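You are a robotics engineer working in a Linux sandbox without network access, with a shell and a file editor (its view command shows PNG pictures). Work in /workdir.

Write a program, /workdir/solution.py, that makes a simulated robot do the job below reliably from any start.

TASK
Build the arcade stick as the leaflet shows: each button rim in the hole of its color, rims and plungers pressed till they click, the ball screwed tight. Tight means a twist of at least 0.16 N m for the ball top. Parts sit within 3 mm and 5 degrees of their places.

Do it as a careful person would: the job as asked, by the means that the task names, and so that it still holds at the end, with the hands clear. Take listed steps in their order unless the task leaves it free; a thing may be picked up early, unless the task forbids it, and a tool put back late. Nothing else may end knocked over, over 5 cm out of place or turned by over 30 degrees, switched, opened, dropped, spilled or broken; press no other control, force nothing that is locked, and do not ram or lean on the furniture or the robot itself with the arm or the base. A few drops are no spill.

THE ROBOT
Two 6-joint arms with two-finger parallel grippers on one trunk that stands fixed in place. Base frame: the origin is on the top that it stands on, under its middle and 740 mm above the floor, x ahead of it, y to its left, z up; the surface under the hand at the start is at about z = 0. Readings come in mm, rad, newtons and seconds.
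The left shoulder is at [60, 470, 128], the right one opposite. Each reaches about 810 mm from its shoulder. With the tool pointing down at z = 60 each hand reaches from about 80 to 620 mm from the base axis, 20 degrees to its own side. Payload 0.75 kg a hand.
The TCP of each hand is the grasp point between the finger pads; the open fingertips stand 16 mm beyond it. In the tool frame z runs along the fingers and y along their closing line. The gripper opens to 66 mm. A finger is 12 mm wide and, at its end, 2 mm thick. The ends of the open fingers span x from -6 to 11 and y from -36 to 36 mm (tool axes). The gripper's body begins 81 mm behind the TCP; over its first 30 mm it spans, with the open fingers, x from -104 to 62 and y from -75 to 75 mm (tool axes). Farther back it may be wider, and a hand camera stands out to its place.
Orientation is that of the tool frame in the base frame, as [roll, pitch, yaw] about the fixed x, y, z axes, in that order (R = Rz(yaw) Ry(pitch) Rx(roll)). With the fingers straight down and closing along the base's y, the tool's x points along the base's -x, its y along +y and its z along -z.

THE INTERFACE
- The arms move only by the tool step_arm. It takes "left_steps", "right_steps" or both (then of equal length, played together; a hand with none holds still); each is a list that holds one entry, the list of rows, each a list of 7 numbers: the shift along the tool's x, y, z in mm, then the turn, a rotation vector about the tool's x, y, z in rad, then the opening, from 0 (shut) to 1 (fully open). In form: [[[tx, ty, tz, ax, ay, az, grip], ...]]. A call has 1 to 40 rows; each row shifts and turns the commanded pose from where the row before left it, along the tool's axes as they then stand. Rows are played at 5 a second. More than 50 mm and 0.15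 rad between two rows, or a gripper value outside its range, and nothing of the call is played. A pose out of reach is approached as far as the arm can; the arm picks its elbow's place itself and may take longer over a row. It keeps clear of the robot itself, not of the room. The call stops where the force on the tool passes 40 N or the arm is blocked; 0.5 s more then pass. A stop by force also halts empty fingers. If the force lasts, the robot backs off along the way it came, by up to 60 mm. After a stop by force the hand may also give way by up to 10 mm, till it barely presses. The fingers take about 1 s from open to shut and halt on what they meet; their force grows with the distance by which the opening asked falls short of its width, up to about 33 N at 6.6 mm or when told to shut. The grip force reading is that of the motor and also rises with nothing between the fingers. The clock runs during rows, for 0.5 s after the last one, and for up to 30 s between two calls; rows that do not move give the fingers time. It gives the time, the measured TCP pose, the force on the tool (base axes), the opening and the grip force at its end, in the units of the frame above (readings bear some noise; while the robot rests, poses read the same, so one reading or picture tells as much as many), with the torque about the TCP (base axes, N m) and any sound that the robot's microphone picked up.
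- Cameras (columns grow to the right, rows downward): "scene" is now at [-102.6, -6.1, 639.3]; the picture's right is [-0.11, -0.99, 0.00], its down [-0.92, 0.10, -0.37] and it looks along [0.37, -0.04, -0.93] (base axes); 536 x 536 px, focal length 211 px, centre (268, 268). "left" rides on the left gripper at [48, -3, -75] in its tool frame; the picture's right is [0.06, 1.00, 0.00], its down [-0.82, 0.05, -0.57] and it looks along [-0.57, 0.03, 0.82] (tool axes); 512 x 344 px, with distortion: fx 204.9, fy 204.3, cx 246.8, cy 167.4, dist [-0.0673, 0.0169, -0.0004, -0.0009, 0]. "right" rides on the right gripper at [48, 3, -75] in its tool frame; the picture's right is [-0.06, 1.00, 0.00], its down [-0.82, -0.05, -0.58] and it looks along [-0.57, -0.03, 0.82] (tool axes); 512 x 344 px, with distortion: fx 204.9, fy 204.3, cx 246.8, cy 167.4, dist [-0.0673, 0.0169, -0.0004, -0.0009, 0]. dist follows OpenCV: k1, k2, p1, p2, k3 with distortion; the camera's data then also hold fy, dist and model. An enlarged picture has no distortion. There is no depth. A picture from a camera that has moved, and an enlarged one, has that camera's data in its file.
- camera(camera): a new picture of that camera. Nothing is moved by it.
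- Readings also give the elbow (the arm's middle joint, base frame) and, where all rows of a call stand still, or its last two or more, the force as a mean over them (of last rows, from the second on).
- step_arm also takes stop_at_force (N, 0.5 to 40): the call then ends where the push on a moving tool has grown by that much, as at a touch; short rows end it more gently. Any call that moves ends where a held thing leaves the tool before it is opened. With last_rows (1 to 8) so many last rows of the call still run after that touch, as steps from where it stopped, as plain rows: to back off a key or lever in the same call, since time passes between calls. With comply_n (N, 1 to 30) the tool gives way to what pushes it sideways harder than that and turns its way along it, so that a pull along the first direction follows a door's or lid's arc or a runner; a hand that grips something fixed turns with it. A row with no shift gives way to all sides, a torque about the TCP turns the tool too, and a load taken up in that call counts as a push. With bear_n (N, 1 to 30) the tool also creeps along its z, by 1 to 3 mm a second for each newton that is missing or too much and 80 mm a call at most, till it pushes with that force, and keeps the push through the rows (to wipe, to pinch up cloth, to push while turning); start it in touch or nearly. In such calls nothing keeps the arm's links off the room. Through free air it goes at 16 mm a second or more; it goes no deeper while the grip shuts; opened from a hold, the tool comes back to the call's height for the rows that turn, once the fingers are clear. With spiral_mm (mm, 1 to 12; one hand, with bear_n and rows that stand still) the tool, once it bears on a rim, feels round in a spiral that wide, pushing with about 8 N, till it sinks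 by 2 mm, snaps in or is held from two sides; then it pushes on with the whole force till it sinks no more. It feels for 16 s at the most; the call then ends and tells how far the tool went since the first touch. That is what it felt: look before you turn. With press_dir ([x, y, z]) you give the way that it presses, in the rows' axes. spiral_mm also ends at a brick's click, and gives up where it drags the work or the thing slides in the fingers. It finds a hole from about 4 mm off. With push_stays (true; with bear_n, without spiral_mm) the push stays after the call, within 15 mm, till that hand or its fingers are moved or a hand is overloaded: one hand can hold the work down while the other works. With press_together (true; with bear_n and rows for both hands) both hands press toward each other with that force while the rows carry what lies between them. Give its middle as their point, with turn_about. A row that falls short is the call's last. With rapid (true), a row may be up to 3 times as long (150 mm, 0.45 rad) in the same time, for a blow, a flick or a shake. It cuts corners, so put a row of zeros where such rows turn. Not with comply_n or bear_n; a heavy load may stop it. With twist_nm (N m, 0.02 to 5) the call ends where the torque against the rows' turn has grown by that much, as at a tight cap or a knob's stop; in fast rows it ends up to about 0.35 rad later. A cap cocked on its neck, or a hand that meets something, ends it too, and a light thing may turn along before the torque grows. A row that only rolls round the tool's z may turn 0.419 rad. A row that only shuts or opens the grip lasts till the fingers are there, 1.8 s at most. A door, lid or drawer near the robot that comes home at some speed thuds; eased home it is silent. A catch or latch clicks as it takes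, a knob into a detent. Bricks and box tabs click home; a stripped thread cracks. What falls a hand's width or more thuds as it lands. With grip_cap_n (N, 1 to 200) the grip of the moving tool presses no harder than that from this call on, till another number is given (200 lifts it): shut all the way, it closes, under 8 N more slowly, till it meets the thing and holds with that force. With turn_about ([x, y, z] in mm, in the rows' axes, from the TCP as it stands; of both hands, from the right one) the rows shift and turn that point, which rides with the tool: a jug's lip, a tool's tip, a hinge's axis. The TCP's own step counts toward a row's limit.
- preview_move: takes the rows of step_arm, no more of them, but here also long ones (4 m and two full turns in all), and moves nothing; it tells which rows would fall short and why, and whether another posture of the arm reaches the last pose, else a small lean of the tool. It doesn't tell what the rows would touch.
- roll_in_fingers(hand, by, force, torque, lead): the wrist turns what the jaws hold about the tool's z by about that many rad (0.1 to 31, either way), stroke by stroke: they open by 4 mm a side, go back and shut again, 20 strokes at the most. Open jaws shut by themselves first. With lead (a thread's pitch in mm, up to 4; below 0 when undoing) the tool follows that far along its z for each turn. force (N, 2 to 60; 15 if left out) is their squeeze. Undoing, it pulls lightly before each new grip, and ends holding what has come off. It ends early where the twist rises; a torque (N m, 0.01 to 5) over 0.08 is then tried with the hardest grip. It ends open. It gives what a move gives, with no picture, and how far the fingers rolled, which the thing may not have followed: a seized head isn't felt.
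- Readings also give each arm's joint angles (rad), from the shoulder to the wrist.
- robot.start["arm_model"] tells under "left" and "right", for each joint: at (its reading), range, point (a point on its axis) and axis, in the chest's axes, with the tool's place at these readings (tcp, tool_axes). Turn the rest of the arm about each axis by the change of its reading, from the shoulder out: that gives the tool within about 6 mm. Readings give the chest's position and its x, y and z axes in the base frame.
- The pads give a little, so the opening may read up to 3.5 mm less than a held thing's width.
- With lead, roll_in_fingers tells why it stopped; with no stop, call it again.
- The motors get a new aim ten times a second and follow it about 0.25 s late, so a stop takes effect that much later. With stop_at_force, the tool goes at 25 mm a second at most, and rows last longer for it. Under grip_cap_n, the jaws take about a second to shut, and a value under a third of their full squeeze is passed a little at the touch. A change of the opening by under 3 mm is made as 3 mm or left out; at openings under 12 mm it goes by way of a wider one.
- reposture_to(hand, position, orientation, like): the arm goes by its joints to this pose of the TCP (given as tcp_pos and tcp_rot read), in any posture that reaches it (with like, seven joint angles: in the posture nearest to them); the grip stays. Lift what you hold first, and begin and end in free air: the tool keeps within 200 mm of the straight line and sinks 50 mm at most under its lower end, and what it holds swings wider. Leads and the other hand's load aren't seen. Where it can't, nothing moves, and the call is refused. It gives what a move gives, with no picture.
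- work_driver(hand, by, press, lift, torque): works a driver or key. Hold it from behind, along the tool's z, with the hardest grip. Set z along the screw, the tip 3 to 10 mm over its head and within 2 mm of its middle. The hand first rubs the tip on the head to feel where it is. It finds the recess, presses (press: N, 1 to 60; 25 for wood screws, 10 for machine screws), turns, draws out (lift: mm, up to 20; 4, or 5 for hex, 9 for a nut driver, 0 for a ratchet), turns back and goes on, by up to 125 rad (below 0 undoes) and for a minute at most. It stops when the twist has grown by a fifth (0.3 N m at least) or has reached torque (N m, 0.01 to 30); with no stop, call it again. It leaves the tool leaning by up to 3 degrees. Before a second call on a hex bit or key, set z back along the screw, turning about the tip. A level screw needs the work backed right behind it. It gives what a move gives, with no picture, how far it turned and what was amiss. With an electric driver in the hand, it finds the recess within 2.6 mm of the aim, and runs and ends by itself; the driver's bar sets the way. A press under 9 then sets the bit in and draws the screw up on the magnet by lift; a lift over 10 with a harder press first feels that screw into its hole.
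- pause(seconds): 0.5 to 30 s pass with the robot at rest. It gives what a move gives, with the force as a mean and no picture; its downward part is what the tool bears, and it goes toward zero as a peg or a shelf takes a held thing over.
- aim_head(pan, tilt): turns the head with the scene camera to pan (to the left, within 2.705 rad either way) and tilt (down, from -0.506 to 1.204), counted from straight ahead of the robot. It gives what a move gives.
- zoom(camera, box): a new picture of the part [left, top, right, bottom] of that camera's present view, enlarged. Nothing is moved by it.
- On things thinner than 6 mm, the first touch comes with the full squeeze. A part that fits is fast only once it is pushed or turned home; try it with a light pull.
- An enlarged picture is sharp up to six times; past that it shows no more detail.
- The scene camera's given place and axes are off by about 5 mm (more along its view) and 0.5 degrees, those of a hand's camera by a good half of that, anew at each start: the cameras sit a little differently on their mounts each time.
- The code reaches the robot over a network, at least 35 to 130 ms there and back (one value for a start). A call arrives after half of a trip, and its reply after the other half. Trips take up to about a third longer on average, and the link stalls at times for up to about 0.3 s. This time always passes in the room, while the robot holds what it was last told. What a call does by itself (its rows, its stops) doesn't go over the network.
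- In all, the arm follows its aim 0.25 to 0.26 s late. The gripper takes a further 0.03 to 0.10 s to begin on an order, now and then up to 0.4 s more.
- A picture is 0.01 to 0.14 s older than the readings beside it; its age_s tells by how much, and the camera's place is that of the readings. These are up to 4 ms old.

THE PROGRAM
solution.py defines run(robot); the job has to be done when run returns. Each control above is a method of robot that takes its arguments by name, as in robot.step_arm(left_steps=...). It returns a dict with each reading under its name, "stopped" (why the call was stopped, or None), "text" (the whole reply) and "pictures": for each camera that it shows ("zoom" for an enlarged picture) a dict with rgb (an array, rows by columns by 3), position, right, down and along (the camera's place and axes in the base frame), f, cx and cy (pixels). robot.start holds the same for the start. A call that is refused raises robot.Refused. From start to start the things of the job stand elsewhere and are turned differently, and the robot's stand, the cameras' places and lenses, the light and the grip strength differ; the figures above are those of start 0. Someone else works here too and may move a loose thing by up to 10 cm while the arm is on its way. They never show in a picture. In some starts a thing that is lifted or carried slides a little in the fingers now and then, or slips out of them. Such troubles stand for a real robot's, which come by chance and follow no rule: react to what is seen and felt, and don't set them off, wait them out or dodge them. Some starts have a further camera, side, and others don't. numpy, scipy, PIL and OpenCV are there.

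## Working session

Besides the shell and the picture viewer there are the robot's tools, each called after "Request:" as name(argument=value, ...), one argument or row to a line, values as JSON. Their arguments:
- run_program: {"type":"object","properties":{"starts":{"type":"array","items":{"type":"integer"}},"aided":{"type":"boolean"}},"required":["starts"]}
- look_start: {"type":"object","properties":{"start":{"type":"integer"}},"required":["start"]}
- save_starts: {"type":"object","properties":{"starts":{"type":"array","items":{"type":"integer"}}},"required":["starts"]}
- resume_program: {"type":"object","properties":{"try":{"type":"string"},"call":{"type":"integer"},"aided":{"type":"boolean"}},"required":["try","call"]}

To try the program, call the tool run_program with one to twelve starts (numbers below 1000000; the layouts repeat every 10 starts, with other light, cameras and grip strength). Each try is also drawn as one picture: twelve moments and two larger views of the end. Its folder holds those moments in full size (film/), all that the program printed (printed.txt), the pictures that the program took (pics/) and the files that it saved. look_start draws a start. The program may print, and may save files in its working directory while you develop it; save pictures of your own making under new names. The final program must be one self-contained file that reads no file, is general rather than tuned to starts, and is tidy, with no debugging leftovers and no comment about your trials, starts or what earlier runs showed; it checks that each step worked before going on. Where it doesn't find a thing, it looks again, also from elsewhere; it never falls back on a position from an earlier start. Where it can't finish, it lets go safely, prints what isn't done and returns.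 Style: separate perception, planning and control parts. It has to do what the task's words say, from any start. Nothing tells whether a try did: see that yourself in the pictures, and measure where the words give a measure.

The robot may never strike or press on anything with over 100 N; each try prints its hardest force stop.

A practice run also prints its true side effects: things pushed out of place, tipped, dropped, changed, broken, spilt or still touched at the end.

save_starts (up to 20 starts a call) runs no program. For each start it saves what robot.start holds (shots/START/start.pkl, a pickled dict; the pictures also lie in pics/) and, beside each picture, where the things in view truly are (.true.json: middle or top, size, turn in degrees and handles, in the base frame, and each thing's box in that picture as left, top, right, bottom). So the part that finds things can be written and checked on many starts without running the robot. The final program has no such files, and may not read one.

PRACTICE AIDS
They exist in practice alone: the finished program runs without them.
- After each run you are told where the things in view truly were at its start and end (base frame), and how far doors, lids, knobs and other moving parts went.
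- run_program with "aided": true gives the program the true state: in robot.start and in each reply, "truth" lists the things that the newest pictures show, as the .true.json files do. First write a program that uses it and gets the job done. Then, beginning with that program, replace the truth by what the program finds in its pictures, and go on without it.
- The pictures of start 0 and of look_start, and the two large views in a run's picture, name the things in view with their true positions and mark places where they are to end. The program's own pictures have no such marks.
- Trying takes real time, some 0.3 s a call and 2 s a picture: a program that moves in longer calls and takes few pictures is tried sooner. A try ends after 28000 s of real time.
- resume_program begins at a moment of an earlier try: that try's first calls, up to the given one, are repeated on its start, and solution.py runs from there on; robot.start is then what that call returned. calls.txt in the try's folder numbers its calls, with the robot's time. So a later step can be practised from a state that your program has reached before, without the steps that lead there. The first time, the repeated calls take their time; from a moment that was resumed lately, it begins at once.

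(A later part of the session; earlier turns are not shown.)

View /workdir/a.png

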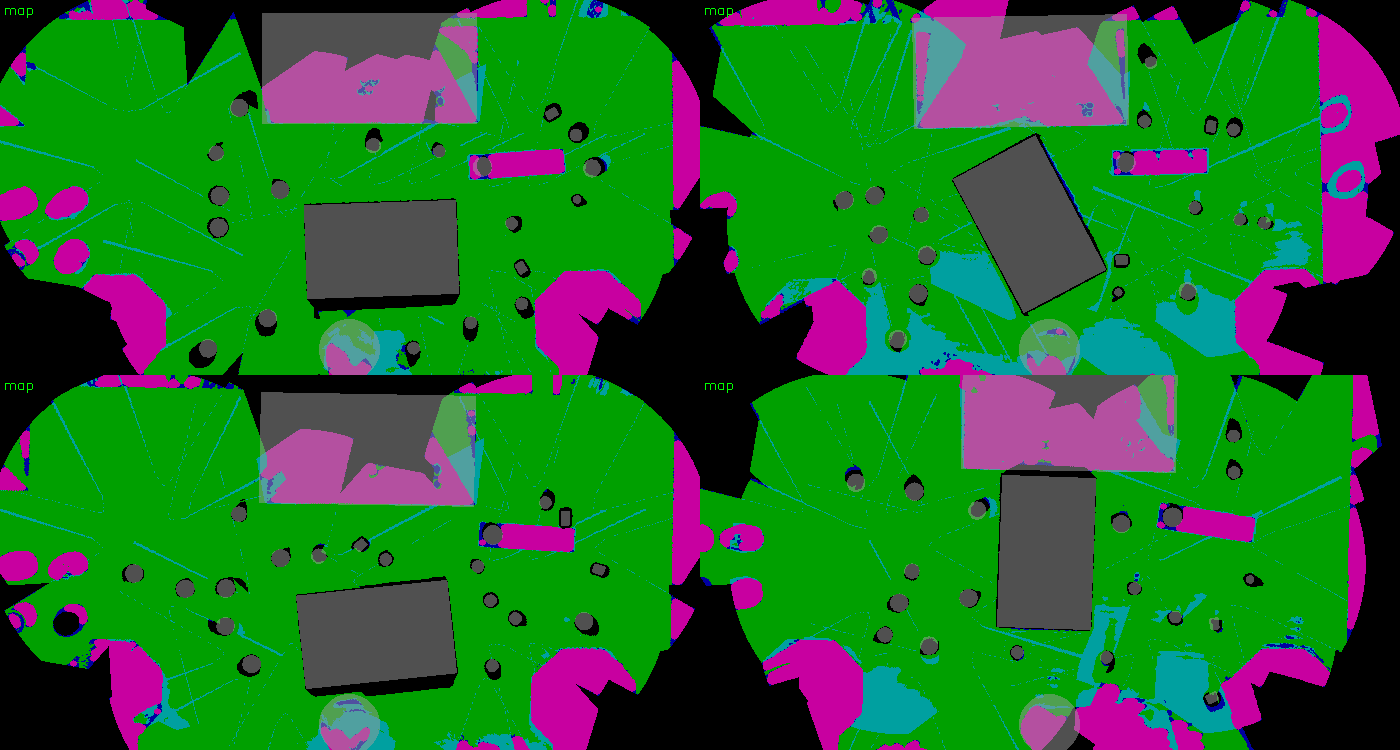

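```bash
cd /workdir && ls && wc -l src/* && cat src/a_head.py src/b_kit.py src/c_view.py
```

```text
__pycache__
a.png
b.png
build.sh
c.png
cal.pkl
core.py
dev.py
devrun.py
exp1.py
exp2.py
fit1.pkl
fit1.py
m0.png
m1.png
montage.py
offl.py
old
pics
runs
shots
solution.py
src
start0
t_arm.py
t_cal.py
t_cal2.py
t_cal3.py
t_case.py
t_col.py
t_fing.py
t_fing2.py
t_id.py
t_id2.py
t_id3.py
t_id4.py
t_lab.py
t_leaf.py
t_leaf2.py
t_multi.py
t_shape.py
t_sv.py
t_sv2.py
t_tri.py
t_tri2.py
tile.py
tri.pkl
truth.py
   69 src/a_head.py
  116 src/b_kit.py
  221 src/c_view.py
  137 src/d_outline.py
  146 src/e_find.py
  189 src/f_bench.py
  108 src/k_arm.py
   71 src/l_room.py
  156 src/m_plan.py
  131 src/p_hand.py
  102 src/q_scout.py
 1446 total
"""Builds the arcade stick kit: rims, plungers, dust cover, sleeve and ball.

Lengths are in mm, angles in rad.  A pose is a 4 x 4 matrix.  The "world" is the base frame
as the case anchors it: each hand learns from its own pictures of the case how its true pose
differs from its readings.  The file has four parts: the kit, perception, planning, control.
"""
from contextlib import suppress
from dataclasses import dataclass
from functools import lru_cache

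import cv2
import numpy as np
from scipy.ndimage import grey_dilation, maximum_filter1d
from scipy.spatial.transform import Rotation

UP = np.array([0.0, 0.0, 1.0])


def unit(v):
    return np.asarray(v, float) / np.linalg.norm(v, axis=-1, keepdims=True)


def turn(vector):
    return cv2.Rodrigues(np.asarray(vector, float))[0]


def turn_vector(matrix):
    return Rotation.from_matrix(matrix).as_rotvec()


def pose(position=(0, 0, 0), axes=np.eye(3)):
    result = np.eye(4)
    result[:3, :3], result[:3, 3] = axes, position
    return result


def inverse(frame):
    return pose(-frame[:3, :3].T @ frame[:3, 3], frame[:3, :3].T)


def apply(frame, points):
    return np.asarray(points, float) @ frame[:3, :3].T + frame[:3, 3]


def nudge(frame, change):
    """The pose shifted by change[:3] and turned about its own origin by change[3:]."""
    return pose(frame[:3, 3] + change[:3], turn(change[3:]) @ frame[:3, :3])


def difference(frame, other):
    """The change that nudges the other pose onto this one."""
    return np.r_[frame[:3, 3] - other[:3, 3], turn_vector(frame[:3, :3] @ other[:3, :3].T)]


def wrap(angle):
    return (angle + np.pi) % (2 * np.pi) - np.pi


def heading(angle):
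    return np.array([np.cos(angle), np.sin(angle), 0.0])


def azimuth(v):
    return float(np.arctan2(v[1], v[0]))


def read_tool(reply, side):
    axes = Rotation.from_euler("xyz", reply[side + "_tcp_rot"]).as_matrix()
    return pose(reply[side + "_tcp_pos"], axes)


def across(axis):
    """Two unit vectors at right angles to the axis and to each other; the first one is level."""
    first = unit(np.cross(UP, axis) if abs(axis[2]) < 0.999 else np.cross([0, 1, 0], axis))
    return first, np.cross(axis, first)


def along_axis(foot, axis=UP):
    """The pose of a round part from the middle of its foot and its axis."""
    return pose(foot, np.column_stack([*across(unit(axis)), unit(axis)]))


def circle(radius, height, count=48):
    angles = np.linspace(0, 2 * np.pi, count, endpoint=False)
    return np.stack([radius * np.cos(angles), radius * np.sin(angles), 0 * angles + height], -1)


# ----------------------------------------------------------------------------------------------
# The kit.  The case's frame lies in the middle of its top, x toward the buttons, z up.
# ----------------------------------------------------------------------------------------------

CASE_TOP = 52.0
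CASE_HALF = np.array([149.0, 91.0])
HOLES = {"teal": (112, 62), "pink": (68, 62), "green": (80, 8), "yellow": (32, 12),
         "red": (-16, 2), "purple": (76, -42), "orange": (28, -38), "blue": (-20, -48)}
SMALL = ("teal", "pink")
SHAFT, SHAFT_TOP = np.array([-97.0, -18.0, 0.0]), 42.0
# Hue in degrees and saturation of the colors.
TINTS = {"teal": (174, 0.75), "pink": (341, 0.42), "green": (117, 0.7), "yellow": (49, 0.87),
         "red": (2, 0.85), "purple": (277, 0.68), "orange": (26, 0.9), "blue": (216, 0.78),
         "white": (40, 0.05)}
# The white circles printed on the top: middle, radius, width of the line.
CIRCLES = [(xy, 19.0 if name in SMALL else 22.0, 1.2) for name, xy in HOLES.items()]
CIRCLES.append((SHAFT[:2], 34.5, 5.0))
# The leaflet is a wedge; its frame lies in the middle of its front foot, x away from the reader.
LEAFLET_HALF, LEAFLET_DEPTH, LEAFLET_TOP = 210.0, 220.0, np.array([132.0, 270.0])
UPWARD, OUTWARD, DOWNWARD = (0, 1), (1, 0), (0, -1)


@dataclass(eq=False)
class Kind:
    """A sort of part.  All are round; their frame lies in the middle of the foot."""
    name: str
    color: str
    pieces: list             # convex pieces, each by the (radius, height) of its corners
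    creases: list            # edges inside the silhouette: radius, height, the way they face
    hold: float              # the fingertips stay this far above the foot
    band: float = None       # the height of a grey band
    either_way: bool = False

    def __post_init__(self):
        corners = [corner for piece in self.pieces for corner in piece]
        self.radius, self.height = np.max(corners, axis=0)
        self.points = np.concatenate([circle(r, h, 24) for r, h in corners])
        self.middle = UP * self.height / 2


def rim_kind(color):
    r = 14.5 if color in SMALL else 17.5
    flange, body = [(r, 16), (r, 23), (r - 1, 24)], [(r - 5.1, 0), (r - 3.1, 2.7), (r - 3.1, 16)]
    creases = [(r - 1, 24, UPWARD), (r - 4, 24, UPWARD), (r - 5.1, 0, DOWNWARD)]
    return Kind(color + " rim", color, [flange, body], creases, hold=16.8)


def plunger_kind(color, r):
    body = [(r - 1.1, 0), (r, 2), (r, 20), (r - 1.3, 22)]
    creases = [(r, 2.2, OUTWARD), (r, 5.8, OUTWARD)]
    return Kind(color + " plunger", color, [body], creases, hold=12.0, band=4.0)


RIMS = {color: rim_kind(color) for color in HOLES}
BLACK, WHITE = plunger_kind("black", 8.8), plunger_kind("white", 11.8)
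COVER = Kind("dust cover", "black", [[(18.9, 0), (18.9, 3)]], [], hold=-1.2, either_way=True)
SLEEVE = Kind("sleeve", "red", [[(7.45, 0), (7.45, 28)]], [(5.9, 28, UPWARD), (5.9, 0, DOWNWARD)],
              hold=13.0, either_way=True)
BALL = Kind("ball", "red", [[(17.2 * np.sin(a), 15 - 17.2 * np.cos(a))
                             for a in np.linspace(0.511, np.pi, 21)]], [], hold=3.0)
KINDS = [*RIMS.values(), BLACK, WHITE, COVER, SLEEVE, BALL]


@dataclass(eq=False)
class Step:
    """A step of the leaflet: a kind of part, and where in the case's frame its foot is to end."""
    kind: Kind
    where: str
    seat: np.ndarray
    entry: float             # this far above its seat, the foot meets what takes it
    drop: float              # the fingers bring it down to this far above its seat

    def __str__(self):
        return f"{self.kind.name} {self.where}"


STEPS = [Step(RIMS[color], "in its hole", np.r_[xy, -16.0], 16, 0) for color, xy in HOLES.items()]
STEPS += [Step(BLACK if color in SMALL else WHITE, f"in the {color} rim", np.r_[xy, -7.0], 15, 5.5)
          for color, xy in HOLES.items()]
STEPS += [Step(kind, "on the shaft", SHAFT + UP * height, SHAFT_TOP - height, drop)
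          for kind, height, drop in ((COVER, 0.0, 3), (SLEEVE, 3.0, 2), (BALL, 31.0, 8))]


@dataclass(eq=False)
class Part:
    kind: Kind
    frame: np.ndarray

    @property
    def points(self):
        return apply(self.frame, self.kind.points)

    @property
    def middle(self):
        return apply(self.frame, self.kind.middle)

    def flipped(self):
        return Part(self.kind, self.frame @ pose(2 * self.kind.middle, np.diag([1.0, -1, -1])))


# ----------------------------------------------------------------------------------------------
# Perception
# ----------------------------------------------------------------------------------------------

class View:
    """A picture, its lens, and the best known pose of its camera."""

    def __init__(self, picture):
        self.rgb = np.asarray(picture["rgb"])[..., :3].astype(np.float32)
        self.size = np.array(self.rgb.shape[1::-1])
        self.focal = np.array([picture["f"], picture.get("fy") or picture["f"]], float)
        self.centre = np.array([picture["cx"], picture["cy"]], float)
        self.lens = np.array(picture["dist"], float) if "dist" in picture else np.zeros(5)
        axes = np.column_stack([picture[k] for k in ("right", "down", "along")])
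        self.camera = pose(picture["position"], Rotation.from_matrix(axes).as_matrix())
        self.hidden = np.zeros(self.rgb.shape[:2], np.uint8)
        self.steps = {}

    def edges(self, blur):
        if blur not in self.steps:
            self.steps[blur] = Edges(self, blur)
        return self.steps[blur]

    def silhouette(self, points):
        return cv2.convexHull(self.project(points).astype(np.float32))[:, 0]

    def mask(self, hull, grow=0):
        """The pixels in a convex outline, made wider by so many."""
        mask = np.zeros_like(self.hidden)
        corners = np.round(np.clip(hull, -3e4, 3e4) - 0.5).astype(np.int32)
        cv2.fillConvexPoly(mask, corners, 1)
        return cv2.polylines(mask, [corners], True, 1, 2 * int(grow) + 1)

    def project(self, points):
        """Pixels of the points; those behind or far beside the camera land off the picture."""
        local = apply(inverse(self.camera), points)
        xy = local[..., :2] / np.maximum(local[..., 2:], 1e-3)
        x, y = np.moveaxis(np.clip(xy, -2.5, 2.5), -1, 0)
        k1, k2, p1, p2 = self.lens[:4]
        rr = x * x + y * y
        grow = 1 + k1 * rr + k2 * rr * rr
        xy = np.stack([x * grow + 2 * p1 * x * y + p2 * (rr + 2 * x * x),
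                       y * grow + p1 * (rr + 2 * y * y) + 2 * p2 * x * y], -1)
        return self.centre + self.focal * xy

    def rays(self, pixels):
        """Directions in the world in which the pixels look."""
        xy = (np.asarray(pixels, float).reshape(-1, 1, 2) - self.centre) / self.focal
        xy = cv2.undistortPointsIter(xy, np.eye(3), self.lens, None, None, (3, 20, 1e-7))[:, 0]
        return np.column_stack([xy, np.ones(len(xy))]) @ self.camera[:3, :3].T

    def on_level(self, pixels, height):
        rays = self.rays(pixels)
        return self.camera[:3, 3] + rays * ((height - self.camera[2, 3]) / rays[:, 2:])

    def shows(self, pixels, border=1):
        return np.all((pixels > border) & (pixels < self.size - border), axis=-1)

    def sees(self, pixels):
        """Which pixels lie in the picture and off the fingers."""
        cols, rows = np.moveaxis(np.clip(pixels, 0, self.size - 1).astype(int), -1, 0)
        return self.shows(pixels) & (self.hidden[rows, cols] == 0)

    def sample(self, pixels, image=None):
        grid = (pixels - 0.5).astype(np.float32)
        return cv2.remap(self.rgb if image is None else image, grid, None, cv2.INTER_LINEAR,
                         borderMode=cv2.BORDER_REPLICATE)

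    def scale(self, point):
        """Pixels to the mm at a point."""
        return self.focal[0] / max(apply(inverse(self.camera), point)[2], 1.0)


def box_around(view, points):
    """The part of the view that shows these points: of its shape, and a sixth of it at least."""
    if points is None:
        return [0, 0, *view.size.tolist()]
    pixels = np.clip(view.project(points), 0, view.size)
    low, high = pixels.min(axis=0), pixels.max(axis=0)
    size = view.size * np.clip(np.max((high - low) / view.size), 1 / 6, 1)
    corner = np.clip((low + high - size) / 2, 0, view.size - size)
    return np.round(np.r_[corner, corner + size]).astype(int).tolist()


def hue_sat_val(rgb):
    return cv2.split(cv2.cvtColor(rgb.astype(np.float32) / 255, cv2.COLOR_RGB2HSV))


def ramp(x, low, high):
    return np.clip((x - low) / (high - low), 0, 1)


def hue_gap(hue, other):
    return np.abs((hue - other + 180) % 360 - 180)


def ring_kernel(inner, outer):
    span = np.arange(-int(outer) - 1, int(outer) + 2)
    radius = np.hypot(*np.meshgrid(span, span))
    kernel = ramp(radius, inner - 0.5, inner + 0.5) * ramp(radius, outer + 0.5, outer - 0.5)
    return (kernel / kernel.sum()).astype(np.float32)


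def search_case(view, middle, reach, yaws):
    """Coarse pose of the case from its colored rings, and how many rings speak for it."""
    cell, pad = 2.0, 75
    count = int(reach / cell) + pad
    xs, ys = np.meshgrid(*[middle[i] + cell * np.arange(-count, count + 1) for i in (0, 1)])
    pixels = view.project(np.stack([xs, ys, np.full_like(xs, CASE_TOP)], -1))
    hue, sat, val = hue_sat_val(view.sample(pixels) * view.shows(pixels)[..., None])
    votes = {}
    for name in HOLES:
        member = ramp(hue_gap(hue, TINTS[name][0]), 30, 12)
        member *= ramp(sat, 0.1, 0.3) * ramp(val, 0.15, 0.35)
        radius = 19 if name in SMALL else 22
        ring = cv2.filter2D(member, -1, ring_kernel((radius - 6) / cell, (radius - 1) / cell))
        around = cv2.filter2D(member, -1, ring_kernel((radius + 1) / cell, (radius + 6) / cell))
        votes[name] = np.maximum(ring - around, 0)
    best, side = (-1.0, None), 2 * (count - pad) + 1
    for yaw in yaws:
        axes, total = turn(UP * yaw), 0
        for name, xy in HOLES.items():
            col, row = pad + np.round(axes[:2, :2] @ xy / cell).astype(int)
            total = total + votes[name][row:row + side, col:col + side]
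        row, col = np.unravel_index(np.argmax(total), total.shape)
        if total[row, col] > best[0]:
            at = row + pad, col + pad
            best = float(total[row, col]), pose([xs[at], ys[at], CASE_TOP], axes)
    return best[1], best[0]


def peak_of(scores):
    """For each row, the place of its highest score, to a fraction of a step."""
    rows = np.arange(len(scores))
    at = np.clip(np.argmax(scores, axis=1), 1, scores.shape[1] - 2)
    before, top, after = (scores[rows, at + k] for k in (-1, 0, 1))
    inside = (top >= before) & (top >= after)
    bend = np.minimum(before - 2 * top + after, -1e-9)
    return at + np.clip(0.5 * (before - after) / bend, -0.5, 0.5), np.where(inside, top, -np.inf)


def trace_circles(view, case, slack):
    """Pixels on the printed white circles near where they should be, with each one's circle."""
    step = 0.1
    white = view.rgb.min(axis=2)
    found, owners = [], []
    for middle, radius, width in CIRCLES:
        angles = np.linspace(0, 2 * np.pi, int(radius * 2.5), endpoint=False)
        spokes = np.stack([np.cos(angles), np.sin(angles), 0 * angles], -1)
        flank = int((width / 2 + 1.3) / step)
        reach = int(slack / step) + flank + 8
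        offsets = step * np.arange(-reach, reach + 1)
        origin = np.r_[middle, 0]
        pixels = view.project(apply(case, origin + spokes[:, None] * (radius + offsets)[:, None]))
        seen = view.shows(pixels).all(axis=1)
        if seen.sum() < 5:
            continue
        profile = view.sample(pixels[seen], white)
        line = cv2.blur(profile, (int(width / step) | 1, 1))[:, flank + 8:-flank - 8]
        ground = cv2.blur(profile, (11, 1))
        sides = np.maximum(ground[:, 8:-2 * flank - 8], ground[:, 2 * flank + 8:-8])
        at, _ = peak_of(line)
        index = np.arange(len(at)), np.round(at).astype(int)
        good = (line - sides)[index] > np.maximum(10, 0.15 * line[index])
        good &= (at > 1) & (at < line.shape[1] - 2)
        radii = radius + offsets[flank + 8] + step * at[good]
        found.append(view.project(apply(case, origin + spokes[seen][good] * radii[:, None])))
        owners.append(np.tile(np.r_[middle, radius], (good.sum(), 1)))
    if not found:
        return np.zeros((0, 2)), np.zeros((0, 3))
    return np.concatenate(found), np.concatenate(owners)


def circle_misses(camera, rays, owners):
    """How far off their circles these rays of a camera meet the top, in the case's frame."""
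    along = rays @ camera[:3, :3].T
    hits = camera[:2, 3] - along[:, :2] * (camera[2, 3] / along[:, 2:])
    return np.linalg.norm(hits - owners[:, :2], axis=1) - owners[:, 2]


def fit_case(view, guess, shift=3.0, tilt=0.02, slacks=(3.5, 2.0, 1.0)):
    """The case's pose as the view sees it, and the number of points that lie on its circles.

    Shift and tilt tell how far off the guess is likely to be."""
    eye = view.camera[:3, 3]
    spread = np.r_[[shift] * 3, [tilt] * 3]
    case, change, fitting = guess, np.zeros(6), 0
    grain = max(0.06, 0.15 / view.scale(guess[:3, 3]))

    def moved(change):
        return pose(eye + change[:3], turn(change[3:])) @ pose(-eye) @ guess

    for slack in slacks:
        pixels, owners = trace_circles(view, case, slack)
        if len(pixels) < 25:
            return guess, 0
        rays = view.rays(pixels) @ view.camera[:3, :3]

        def misses(change):
            return circle_misses(inverse(moved(change)) @ view.camera, rays, owners)

        soft = max(slack / 5, 1.5 * grain)
        change = robust_fit(misses, change, spread, soft, 3 * grain)
        case = moved(change)
        fitting = int(np.sum(np.abs(misses(change)) < 3.5 * grain))
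    return case, fitting


def robust_fit(misses, start, spread, soft, noise, rounds=6):
    """Least squares that heeds misses beyond soft ever less; spread is a prior around zero."""
    x = np.array(start, float)
    for _ in range(rounds):
        now = misses(x)
        slopes = np.column_stack([(misses(x + 1e-3 * step) - now) / 1e-3
                                  for step in np.diag(spread)])
        weighted = slopes.T / (1 + (now / soft) ** 2) / noise ** 2
        x -= spread * np.linalg.solve(weighted @ slopes + np.eye(len(x)),
                                      weighted @ now + x / spread)
    return x
```

```bash
cd /workdir && cat src/d_outline.py src/e_find.py src/f_bench.py
```

```text
def hull_of(view, frame, piece):
    """Corners of a convex piece's silhouette: in the part's frame, and in pixels."""
    points = np.concatenate([circle(r, h) for r, h in piece])
    pixels = view.project(apply(frame, points))
    order = cv2.convexHull(pixels.astype(np.float32), returnPoints=False)[:, 0]
    return points[order], pixels[order]


def within(hull, pixels, margin=0.0):
    contour = hull.astype(np.float32)
    return np.array([cv2.pointPolygonTest(contour, (float(u), float(v)), True) > margin
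                     for u, v in pixels], bool)


def along_loop(points, pixels, count):
    """Evenly spaced points on a closed line, with the line's normals in the picture."""
    points, pixels = np.vstack([points, points[:1]]), np.vstack([pixels, pixels[:1]])
    sides = np.diff(pixels, axis=0)
    lengths = np.maximum(np.linalg.norm(sides, axis=1), 1e-9)
    run = np.r_[0, np.cumsum(lengths)]
    stations = (np.arange(count) + 0.5) * run[-1] / count
    side = np.searchsorted(run, stations) - 1
    share = ((stations - run[side]) / lengths[side])[:, None]
    return (points[side] * (1 - share) + points[side + 1] * share,
            sides[side][:, ::-1] * [1, -1] / lengths[side, None])


def outline(view, kind, frame):
    """Points of the part (in its own frame) on the edges that the view should show; normals."""
    hulls = [hull_of(view, frame, piece) for piece in kind.pieces]
    points, normals = [], []
    for k, (corners, pixels) in enumerate(hulls):
        spots, sides = along_loop(corners, pixels, 72)
        keep = np.ones(len(spots), bool)
        for _, other in hulls[:k] + hulls[k + 1:]:
            keep &= ~within(other, view.project(apply(frame, spots)))
        points.append(spots[keep])
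        normals.append(sides[keep])
    eye = apply(inverse(frame), view.camera[:3, 3])
    for radius, height, face in kind.creases:
        ring = circle(radius, height)
        spots, sides = along_loop(ring, view.project(apply(frame, ring)), 36)
        facing = np.column_stack([face[0] * spots[:, :2] / radius, np.full(len(spots), face[1])])
        sight = eye - spots
        keep = np.sum(facing * sight, axis=1) > 0.2 * np.linalg.norm(sight, axis=1)
        points.append(spots[keep])
        normals.append(sides[keep])
    points, normals = np.concatenate(points), np.concatenate(normals)
    keep = view.sees(view.project(apply(frame, points)))
    return points[keep], normals[keep]


OFFSETS = np.arange(-70, 71) * 0.05


class Edges:
    """The color steps in a view."""

    def __init__(self, view, blur):
        self.view = view
        smooth = cv2.GaussianBlur(16 * np.sqrt(view.rgb + 8), (0, 0), blur)
        self.du = cv2.Sobel(smooth, cv2.CV_32F, 1, 0) * (blur / 8)
        self.dv = cv2.Sobel(smooth, cv2.CV_32F, 0, 1) * (blur / 8)

    def strength(self, pixels, normals):
        """How strongly the color steps across, and not along, a line with these normals."""
        du, dv = self.view.sample(pixels, self.du), self.view.sample(pixels, self.dv)
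        nu, nv = normals[:, 0, None, None], normals[:, 1, None, None]
        step = np.linalg.norm(du * nu + dv * nv, axis=-1)
        step -= np.linalg.norm(du * nv - dv * nu, axis=-1)
        return np.maximum(step, 0) * self.view.shows(pixels)

    def best_shift(self, pixels, normals, reach):
        """The shift in the picture that lays most of these edge points on edges."""
        span = np.linspace(-reach, reach, 2 * int(min(reach, 22)) + 1)
        shifts = np.stack(np.meshgrid(span, span), -1).reshape(-1, 2)
        steps = self.strength(pixels[:, None] + shifts, normals)
        score = np.mean(steps / (steps + 4), axis=0)
        score *= 1 - 0.1 * np.sum(shifts ** 2, axis=1) / reach ** 2
        return shifts[np.argmax(score)]

    def crossings(self, pixels, normals, scale):
        """For each point, how clear an edge (0 to 1) crosses its normal at each of the OFFSETS."""
        steps = self.strength(pixels[:, None] + normals[:, None] * scale * OFFSETS[:, None], normals)
        return (steps >= maximum_filter1d(steps, 5)) * ramp(steps, 0.5, 1.5) * steps / (steps + 1.5)


def edge_slopes(view, frame, points, normals, freedom):
    """How many mm each row of freedom moves each edge point along its normal."""
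    pixels = view.project(apply(frame, points))
    moves = [view.project(apply(nudge(frame, 1e-3 * row), points)) - pixels for row in freedom]
    return np.sum(np.array(moves) * normals, axis=2).T / (1e-3 * view.scale(frame[:3, 3]))


def best_match(crossings, slopes, start, widths):
    """The change of the pose that lays most edge points on edges, and the share that it lays.

    Many changes are tried, ever closer around the best so far, with ever less tolerance."""
    dice, best = np.random.default_rng(0), start[None]
    step = OFFSETS[1] - OFFSETS[0]
    for width in widths:
        tolerance = max(0.6 * width, 0.3)
        bump = -(np.arange(-tolerance, tolerance + 0.01, step) / tolerance) ** 2
        table = grey_dilation(crossings, structure=bump[None])
        stiffness = slopes.T @ slopes * len(start) / (len(slopes) * width ** 2) + np.eye(len(start))
        tries = dice.multivariate_normal(0 * start, np.linalg.inv(stiffness), 900)
        tries = np.vstack([best, best[dice.integers(len(best), size=len(tries))] + tries])
        at = np.round(((tries - start) @ slopes.T - OFFSETS[0]) / step).astype(int)
        hits = table[np.arange(len(table)), np.clip(at, 0, len(OFFSETS) - 1)]
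        order = np.argsort(0.004 * np.sum(tries ** 2, axis=1) - hits.mean(axis=1))
        best = tries[order[:20]]
    return best.mean(axis=0), float(np.mean(hits[order[0]] > 0.15))


def fit_part(view, part, freedom, reach):
    """Moves a part till its edges lie on those in the view.

    Each row of freedom is a likely change of its pose; reach is how far off it may be, in mm.
    Gives the moved part and the share of its edge points that found their edge."""
    change, share, scale = np.zeros(len(freedom)), 0.0, view.scale(part.middle)
    for widths in (None, (1.3, 0.8, 0.5, 0.3), (0.8, 0.45, 0.25, 0.12, 0.06)):
        frame = nudge(part.frame, change @ freedom)
        points, normals = outline(view, part.kind, frame)
        if len(points) < 15:
            return part, 0.0
        pixels = view.project(apply(frame, points))
        slopes = edge_slopes(view, frame, points, normals, freedom)
        if widths:
            crossings = view.edges(1).crossings(pixels, normals, scale)
            change, share = best_match(crossings, slopes, change, widths)
        else:
            rough = view.edges(max(1, round(reach * scale / 22)))
            shifts = normals @ rough.best_shift(pixels, normals, reach * scale) / scale
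            change = np.linalg.solve(slopes.T @ slopes + 8 * np.eye(len(change)), slopes.T @ shifts)
    return Part(part.kind, nudge(part.frame, change @ freedom)), share


LABELS = [*TINTS, "table", "black", "hidden"]
# The inside of a rim may look red or black, so those colors come last.
SEARCH_ORDER = [*(color for color in TINTS if color != "red"), "red", "black"]


def chroma(hue, sat):
    return sat * np.exp(1j * np.radians(hue))


def label_pixels(view):
    """For each pixel, which of the LABELS it looks like.  Shade deepens the table's color."""
    hue, sat, val = hue_sat_val(cv2.GaussianBlur(view.rgb, (0, 0), 0.7))
    tint = chroma(hue, sat)
    wood = (view.hidden == 0) & (val > 0.25) & (hue_gap(hue, 36) < 12) & (abs(sat - 0.52) < 0.26)
    table, light = chroma(36, 0.57), 0.65
    if wood.mean() > 0.1:
        table, light = chroma(np.median(hue[wood]), np.median(sat[wood])), np.median(val[wood])
    shaded = table * (1 + 0.7 * ramp(val / light, 1, 0.4))
    misses = [abs(tint - chroma(*own)) for own in TINTS.values()]
    labels = np.argmin([*misses, np.minimum(abs(tint - table), abs(tint - shaded))], axis=0)
    grey = labels == LABELS.index("white")
    labels[val < np.where(grey, 0.5, 0.3) * light] = LABELS.index("black")
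    labels[view.hidden > 0] = LABELS.index("hidden")
    return labels


def disk(radius):
    return cv2.getStructuringElement(cv2.MORPH_ELLIPSE, (2 * max(round(radius), 1) + 1,) * 2)


def centre_of(hull):
    moments = cv2.moments(hull)
    return np.array([moments["m10"], moments["m01"]]) / max(moments["m00"], 1e-9)


def patches(view, labels, color, scale):
    """Convex outlines of the patches of one color, at about so many pixels to the mm."""
    mask = (labels == LABELS.index(color)).astype(np.uint8)
    mask = cv2.morphologyEx(mask, cv2.MORPH_OPEN, disk(0.6 * scale))
    mask = cv2.morphologyEx(mask, cv2.MORPH_CLOSE, disk(3 * scale))
    contours, _ = cv2.findContours(mask, cv2.RETR_EXTERNAL, cv2.CHAIN_APPROX_SIMPLE)
    hulls = [cv2.convexHull(contour)[:, 0].astype(np.float32) + 0.5 for contour in contours]
    return [hull for hull in hulls if cv2.contourArea(hull) > (7 * scale) ** 2]


def overlap(hull, other):
    common = cv2.intersectConvexConvex(hull, other)[0]
    return common / (cv2.contourArea(hull) + cv2.contourArea(other) - common)


def stances(kind, level):
    """The ways in which a part may rest on a level: upright first, then the others."""
    axes = [UP]
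    if kind not in (COVER, BALL):
        slope = 0.23 if kind in RIMS.values() else 0.0
        axes += [heading(yaw) + UP * slope for yaw in np.arange(16) * np.pi / 8]
        axes += [] if kind.either_way else [-UP]
    frames = [along_axis(np.zeros(3), axis) for axis in axes]
    return [Part(kind, pose(UP * (level - apply(frame, kind.points)[:, 2].min())) @ frame)
            for frame in frames]


def freedom_of(part, shifts, turns, pivot):
    """Changes of a part's pose: these shifts, and these turns about the pivot."""
    arm = part.frame[:3, 3] - pivot
    return np.array([*(np.r_[shift, 0, 0, 0] for shift in shifts),
                     *(np.r_[np.cross(spin, arm), spin] for spin in turns)])


def freedom_at_rest(part, shift):
    """The likely changes of the pose of a part that rests on something."""
    axis = part.frame[:3, 2]
    rise = 12.0 if part.kind is COVER else 2.5
    turns = [0.2 * UP, 0.05 * across(axis)[0]] if abs(axis[2]) < 0.95 else []
    return freedom_of(part, np.diag([shift, shift, rise]), turns, part.middle)


def band_contrast(view, part):
    """How much more clearly a plunger's grey band shows at its foot than at its top."""
    eye = apply(inverse(part.frame), view.camera[:3, 3])
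    ring = circle(part.kind.radius, 0)
    ring = ring[unit(ring) @ unit(eye - part.kind.middle) > 0.25]
    if len(ring) < 5:
        return 0.0
    band, top = part.kind.band, part.kind.height
    heights = np.array([band, band + 4.5, top - band - 4.5, top - band])
    pixels = view.project(apply(part.frame, ring + heights[:, None, None] * UP))
    shades = np.log(view.sample(pixels)[..., 2] + 20)
    sign = 1 if part.kind is BLACK else -1
    return sign * float(np.median(shades[0] - shades[1]) - np.median(shades[3] - shades[2]))


def right_way_up(view, part):
    """The part, turned end for end where its band or its sameness asks for that."""
    rise = part.frame[2, 2]
    if part.kind.either_way:
        return part.flipped() if rise < -0.5 else part
    if part.kind.band and band_contrast(view, part) + 0.12 * rise < 0:
        return part.flipped()
    return part


def true_color(view, part):
    """A rim, as the one of its size whose hue it has."""
    if part.kind not in RIMS.values():
        return part
    inside = (view.mask(view.silhouette(part.points)) > 0) & (view.hidden == 0)
    hue, sat, val = (channel[inside] for channel in hue_sat_val(view.rgb))
    mean = np.degrees(np.angle(np.sum(chroma(hue, sat) * val ** 2)))
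    alike = [kind for kind in RIMS.values() if kind.radius == part.kind.radius]
    return Part(min(alike, key=lambda kind: hue_gap(mean, TINTS[kind.color][0])), part.frame)


def identify(view, hull, kinds, level):
    """The part that explains a patch best, and a score of up to 1."""
    guesses = []
    for kind in kinds:
        for part in stances(kind, level):
            shift = view.on_level(centre_of(hull), part.middle[2])[0] - part.middle
            guess = Part(kind, pose(shift) @ part.frame)
            guesses.append((overlap(view.silhouette(guess.points), hull), guess))
    guesses.sort(key=lambda guess: -guess[0])
    results = [(None, 0.0)]
    for rank, (match, guess) in enumerate(guesses):
        rise = guess.frame[2, 2]
        if match > 0.3 and (rank < 4 or abs(rise) > 0.95):
            part, share = fit_part(view, guess, freedom_at_rest(guess, 5), 7)
            match = overlap(view.silhouette(part.points), hull)
            floating = abs(part.middle[2] - guess.middle[2]) > (20 if part.kind is COVER else 7)
            score = 0.65 * share + 0.3 * match + 0.05 * (rise > 0.95) - 0.3 * floating
            results.append((true_color(view, right_way_up(view, part)), score))
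    return max(results, key=lambda result: result[1])


def recognize(view, kinds, point, level):
    """The part of one of these kinds, all of one color, that lies at the point; or None."""
    scale = view.scale(point)
    pixel = tuple(view.project(point).tolist())
    hulls = patches(view, label_pixels(view), kinds[0].color, scale)
    hulls = [hull for hull in hulls if cv2.pointPolygonTest(hull, pixel, True) > -10 * scale]
    if not hulls:
        return None
    part, score = identify(view, max(hulls, key=cv2.contourArea), kinds, level)
    return part if score > 0.66 else None


BARRED = 1000.0


class Heights:
    """How high things stand on the table, on a grid."""

    CELL, CORNER, SHAPE = 2.0, np.array([-250.0, -800.0]), (525, 800)

    def __init__(self):
        self.map = np.zeros(self.SHAPE, np.float32)
        self.grown = {}

    @classmethod
    def cells(cls, points):
        return (np.asarray(points)[..., :2] - cls.CORNER) / cls.CELL

    @classmethod
    def places(cls):
        rows, cols = np.indices(cls.SHAPE)
        return np.stack([cls.CORNER[0] + cls.CELL * rows, cls.CORNER[1] + cls.CELL * cols,
                         0.0 * rows], -1)

    def add(self, points, height=None):
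        """Adds a convex thing by points on it."""
        corners = cv2.convexHull(np.round(8 * self.cells(points)[:, ::-1]).astype(np.int32))
        layer = np.zeros_like(self.map)
        cv2.fillConvexPoly(layer, corners, float(height or np.max(points[:, 2])), shift=3)
        np.maximum(self.map, layer, out=self.map)

    def around(self, margin):
        """The map with all things made wider by the margin."""
        steps = round(margin / self.CELL)
        if steps == 0:
            return self.map
        if steps not in self.grown:
            shape = cv2.MORPH_RECT if steps % 5 in (2, 4) else cv2.MORPH_CROSS
            self.grown[steps] = cv2.dilate(self.around((steps - 1) * self.CELL),
                                           cv2.getStructuringElement(shape, (3, 3)))
        return self.grown[steps]

    def gaps(self, points, margin):
        """How far the points are above the widened things."""
        cells = np.clip(np.round(self.cells(points)).astype(int), 0, np.array(self.SHAPE) - 1)
        return points[..., 2] - self.around(margin)[cells[..., 0], cells[..., 1]]

    def crowding(self, tools, local, margins):
        """A cost of these poses for points of the tool: BARRED within the first of the margins
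        (sideways, upward), less within the others."""
        points = local @ tools[:, :3, :3].transpose(0, 2, 1) + tools[:, None, :3, 3]
        return sum(cost * (self.gaps(points, side).min(axis=1) < above)
                   for cost, (side, above) in zip((BARRED, 4, 1), margins))


PLACES = Heights.places()


def case_corners(case, grow=0.0):
    x, y = CASE_HALF + grow
    return apply(case, [(-x, -y, 0), (-x, y, 0), (x, y, 0), (x, -y, 0)])


def leaflet_slices(frame, half):
    """The wedge as a stair of flat slices that encloses it."""
    back, top = LEAFLET_TOP / 18
    return [apply(frame, [(x, y, top * (k + 1)) for x in (back * k, LEAFLET_DEPTH)
                          for y in (-half, half)]) for k in range(18)]


def find_leaflet(evidence):
    """The leaflet's frame: it covers its own width of table, with bare table before and beside."""
    offsets = Heights.CELL * (np.indices((281, 281)).transpose(1, 2, 0) - 140)
    best = (-np.inf, None)
    for yaw in np.radians(np.arange(-30, 31)):
        x, y = np.moveaxis(offsets @ turn(UP * yaw)[:2, :2], -1, 0)
        under = (x > 0) & (x < 60) & (abs(y) < LEAFLET_HALF)
        around = (x > -20) & (x < 60) & (abs(y) < LEAFLET_HALF + 20) & ~under
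        kernel = around / around.sum() - under / under.sum()
        scores = cv2.filter2D(evidence, -1, kernel.astype(np.float32))
        at = np.unravel_index(np.argmax(scores), scores.shape)
        best = max(best, (scores[at], pose(PLACES[at], turn(UP * yaw))), key=lambda fit: fit[0])
    return best[1] if best[0] > 1.0 else None


class Bench:
    """What is known of the table and the things on it."""

    def __init__(self, case):
        self.case, self.leaflet = case, None
        self.loose, self.done = [], []
        self.bare = np.zeros(Heights.SHAPE, bool)
        self.covered = np.zeros(Heights.SHAPE, bool)

    def seated(self, step, above=0.0, case=None):
        seat = apply(self.case if case is None else case, step.seat)
        return Part(step.kind, along_axis(seat + UP * above))

    def parts(self):
        return self.loose + [self.seated(step) for step in self.done]

    def missing(self):
        """The kinds of which the steps need more than are known."""
        return [kind for kind in KINDS if sum(step.kind is kind for step in STEPS)
                > sum(part.kind is kind for part in self.parts())]

    def add(self, part):
        self.loose = [other for other in self.loose
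                      if np.linalg.norm(other.middle - part.middle) > 14] + [part]
        self.covered &= np.linalg.norm(PLACES - part.middle * [1, 1, 0], axis=-1) > (
            part.kind.radius + 9)

    def on_case(self, points):
        return np.all(np.abs(apply(inverse(self.case), points)[..., :2]) < CASE_HALF, axis=-1)

    def level_under(self, point):
        return CASE_TOP if self.on_case(point) else 0.0

    def is_bare(self, points):
        """Whether the table has been seen all around these points."""
        rows, cols = np.round(Heights.cells(points)).astype(int).T
        return cv2.erode(self.bare.astype(np.uint8), disk(8))[rows, cols] > 0

    def room(self, feet=(), without=None, guess=True):
        """The heights of all known things, the robot's own pole and arm bases among them.

        Till the leaflet is found, the guess is a wider one that stands right behind the case."""
        room, corners = Heights(), case_corners(self.case, 2)
        things = [corners, apply(self.case, SHAFT + circle(5, SHAFT_TOP + 1)), circle(60, 700),
                  *(foot + circle(105, 200) for foot in feet),
                  *(part.points for part in self.parts() if part is not without)]
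        if self.leaflet is not None:
            things += leaflet_slices(self.leaflet, LEAFLET_HALF + 4)
        elif guess:
            things += leaflet_slices(pose([corners[:, 0].max(), 0, 0]), LEAFLET_HALF + 70)
        for points in things:
            room.add(points)
        return room

    def clutter(self):
        """Things of unknown shape: where the table was looked at and never seen."""
        clutter = Heights()
        unknown = (self.covered & ~self.bare).astype(np.uint8)
        clutter.map[cv2.morphologyEx(unknown, cv2.MORPH_OPEN, disk(3)) > 0] = 40
        return clutter

    def free_spots(self):
        """Places with bare table all around, on a coarse grid."""
        free = self.bare & (self.room().map == 0)
        space = Heights.CELL * cv2.distanceTransform(free.astype(np.uint8), cv2.DIST_L2, 3)
        return PLACES[::20, ::20][space[::20, ::20] > 40]

    def known_pixels(self, view, with_case):
        known = np.zeros_like(view.hidden)
        things = [part.points for part in self.parts()]
        if with_case:
            corners = case_corners(self.case)
            things.append(np.linspace(corners, np.roll(corners, 1, axis=0), 12).reshape(-1, 3))
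            things[-1] = np.vstack([things[-1], things[-1] * [1, 1, 0]])
        for points in things:
            known |= view.mask(view.silhouette(points), 3)
        return known

    def take_in(self, view, labels):
        """Notes where a view shows bare table, and where something that is not known."""
        pixels = view.project(PLACES)
        seen = view.sees(pixels) & (np.linalg.norm(PLACES - view.camera[:3, 3], axis=-1) < 430)
        table = view.sample(pixels, (labels == LABELS.index("table")).astype(np.float32)) > 0.9
        known = view.sample(pixels, self.known_pixels(view, True)) > 0
        self.bare |= seen & table & ~known
        self.covered |= seen & ~table & ~known

    def place_leaflet(self):
        self.leaflet = find_leaflet(np.where(self.bare, 1, -1.0 * self.covered).astype(np.float32))

    def suspects(self, view, labels, color):
        """Where patches of this color lie on the table that may be parts not yet known."""
        known = self.known_pixels(view, True)
        table = labels == LABELS.index("table")
        for hull in patches(view, labels, color, 0.8):
            point = view.on_level(centre_of(hull), 12)[0]
            scale = view.scale(point)
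            inside = view.mask(hull)
            around = (view.mask(hull, 14 * scale) > inside) & (view.hidden == 0)
            if (np.linalg.norm(point - view.camera[:3, 3]) < 400 and point[2] < view.camera[2, 3]
                    and 9 < np.sqrt(cv2.contourArea(hull)) / scale < 52
                    and view.sees(np.vstack([hull + 2, hull - 2])).all()
                    and known[inside > 0].mean() < 0.5 and table[around].mean() > 0.25):
                yield point
```

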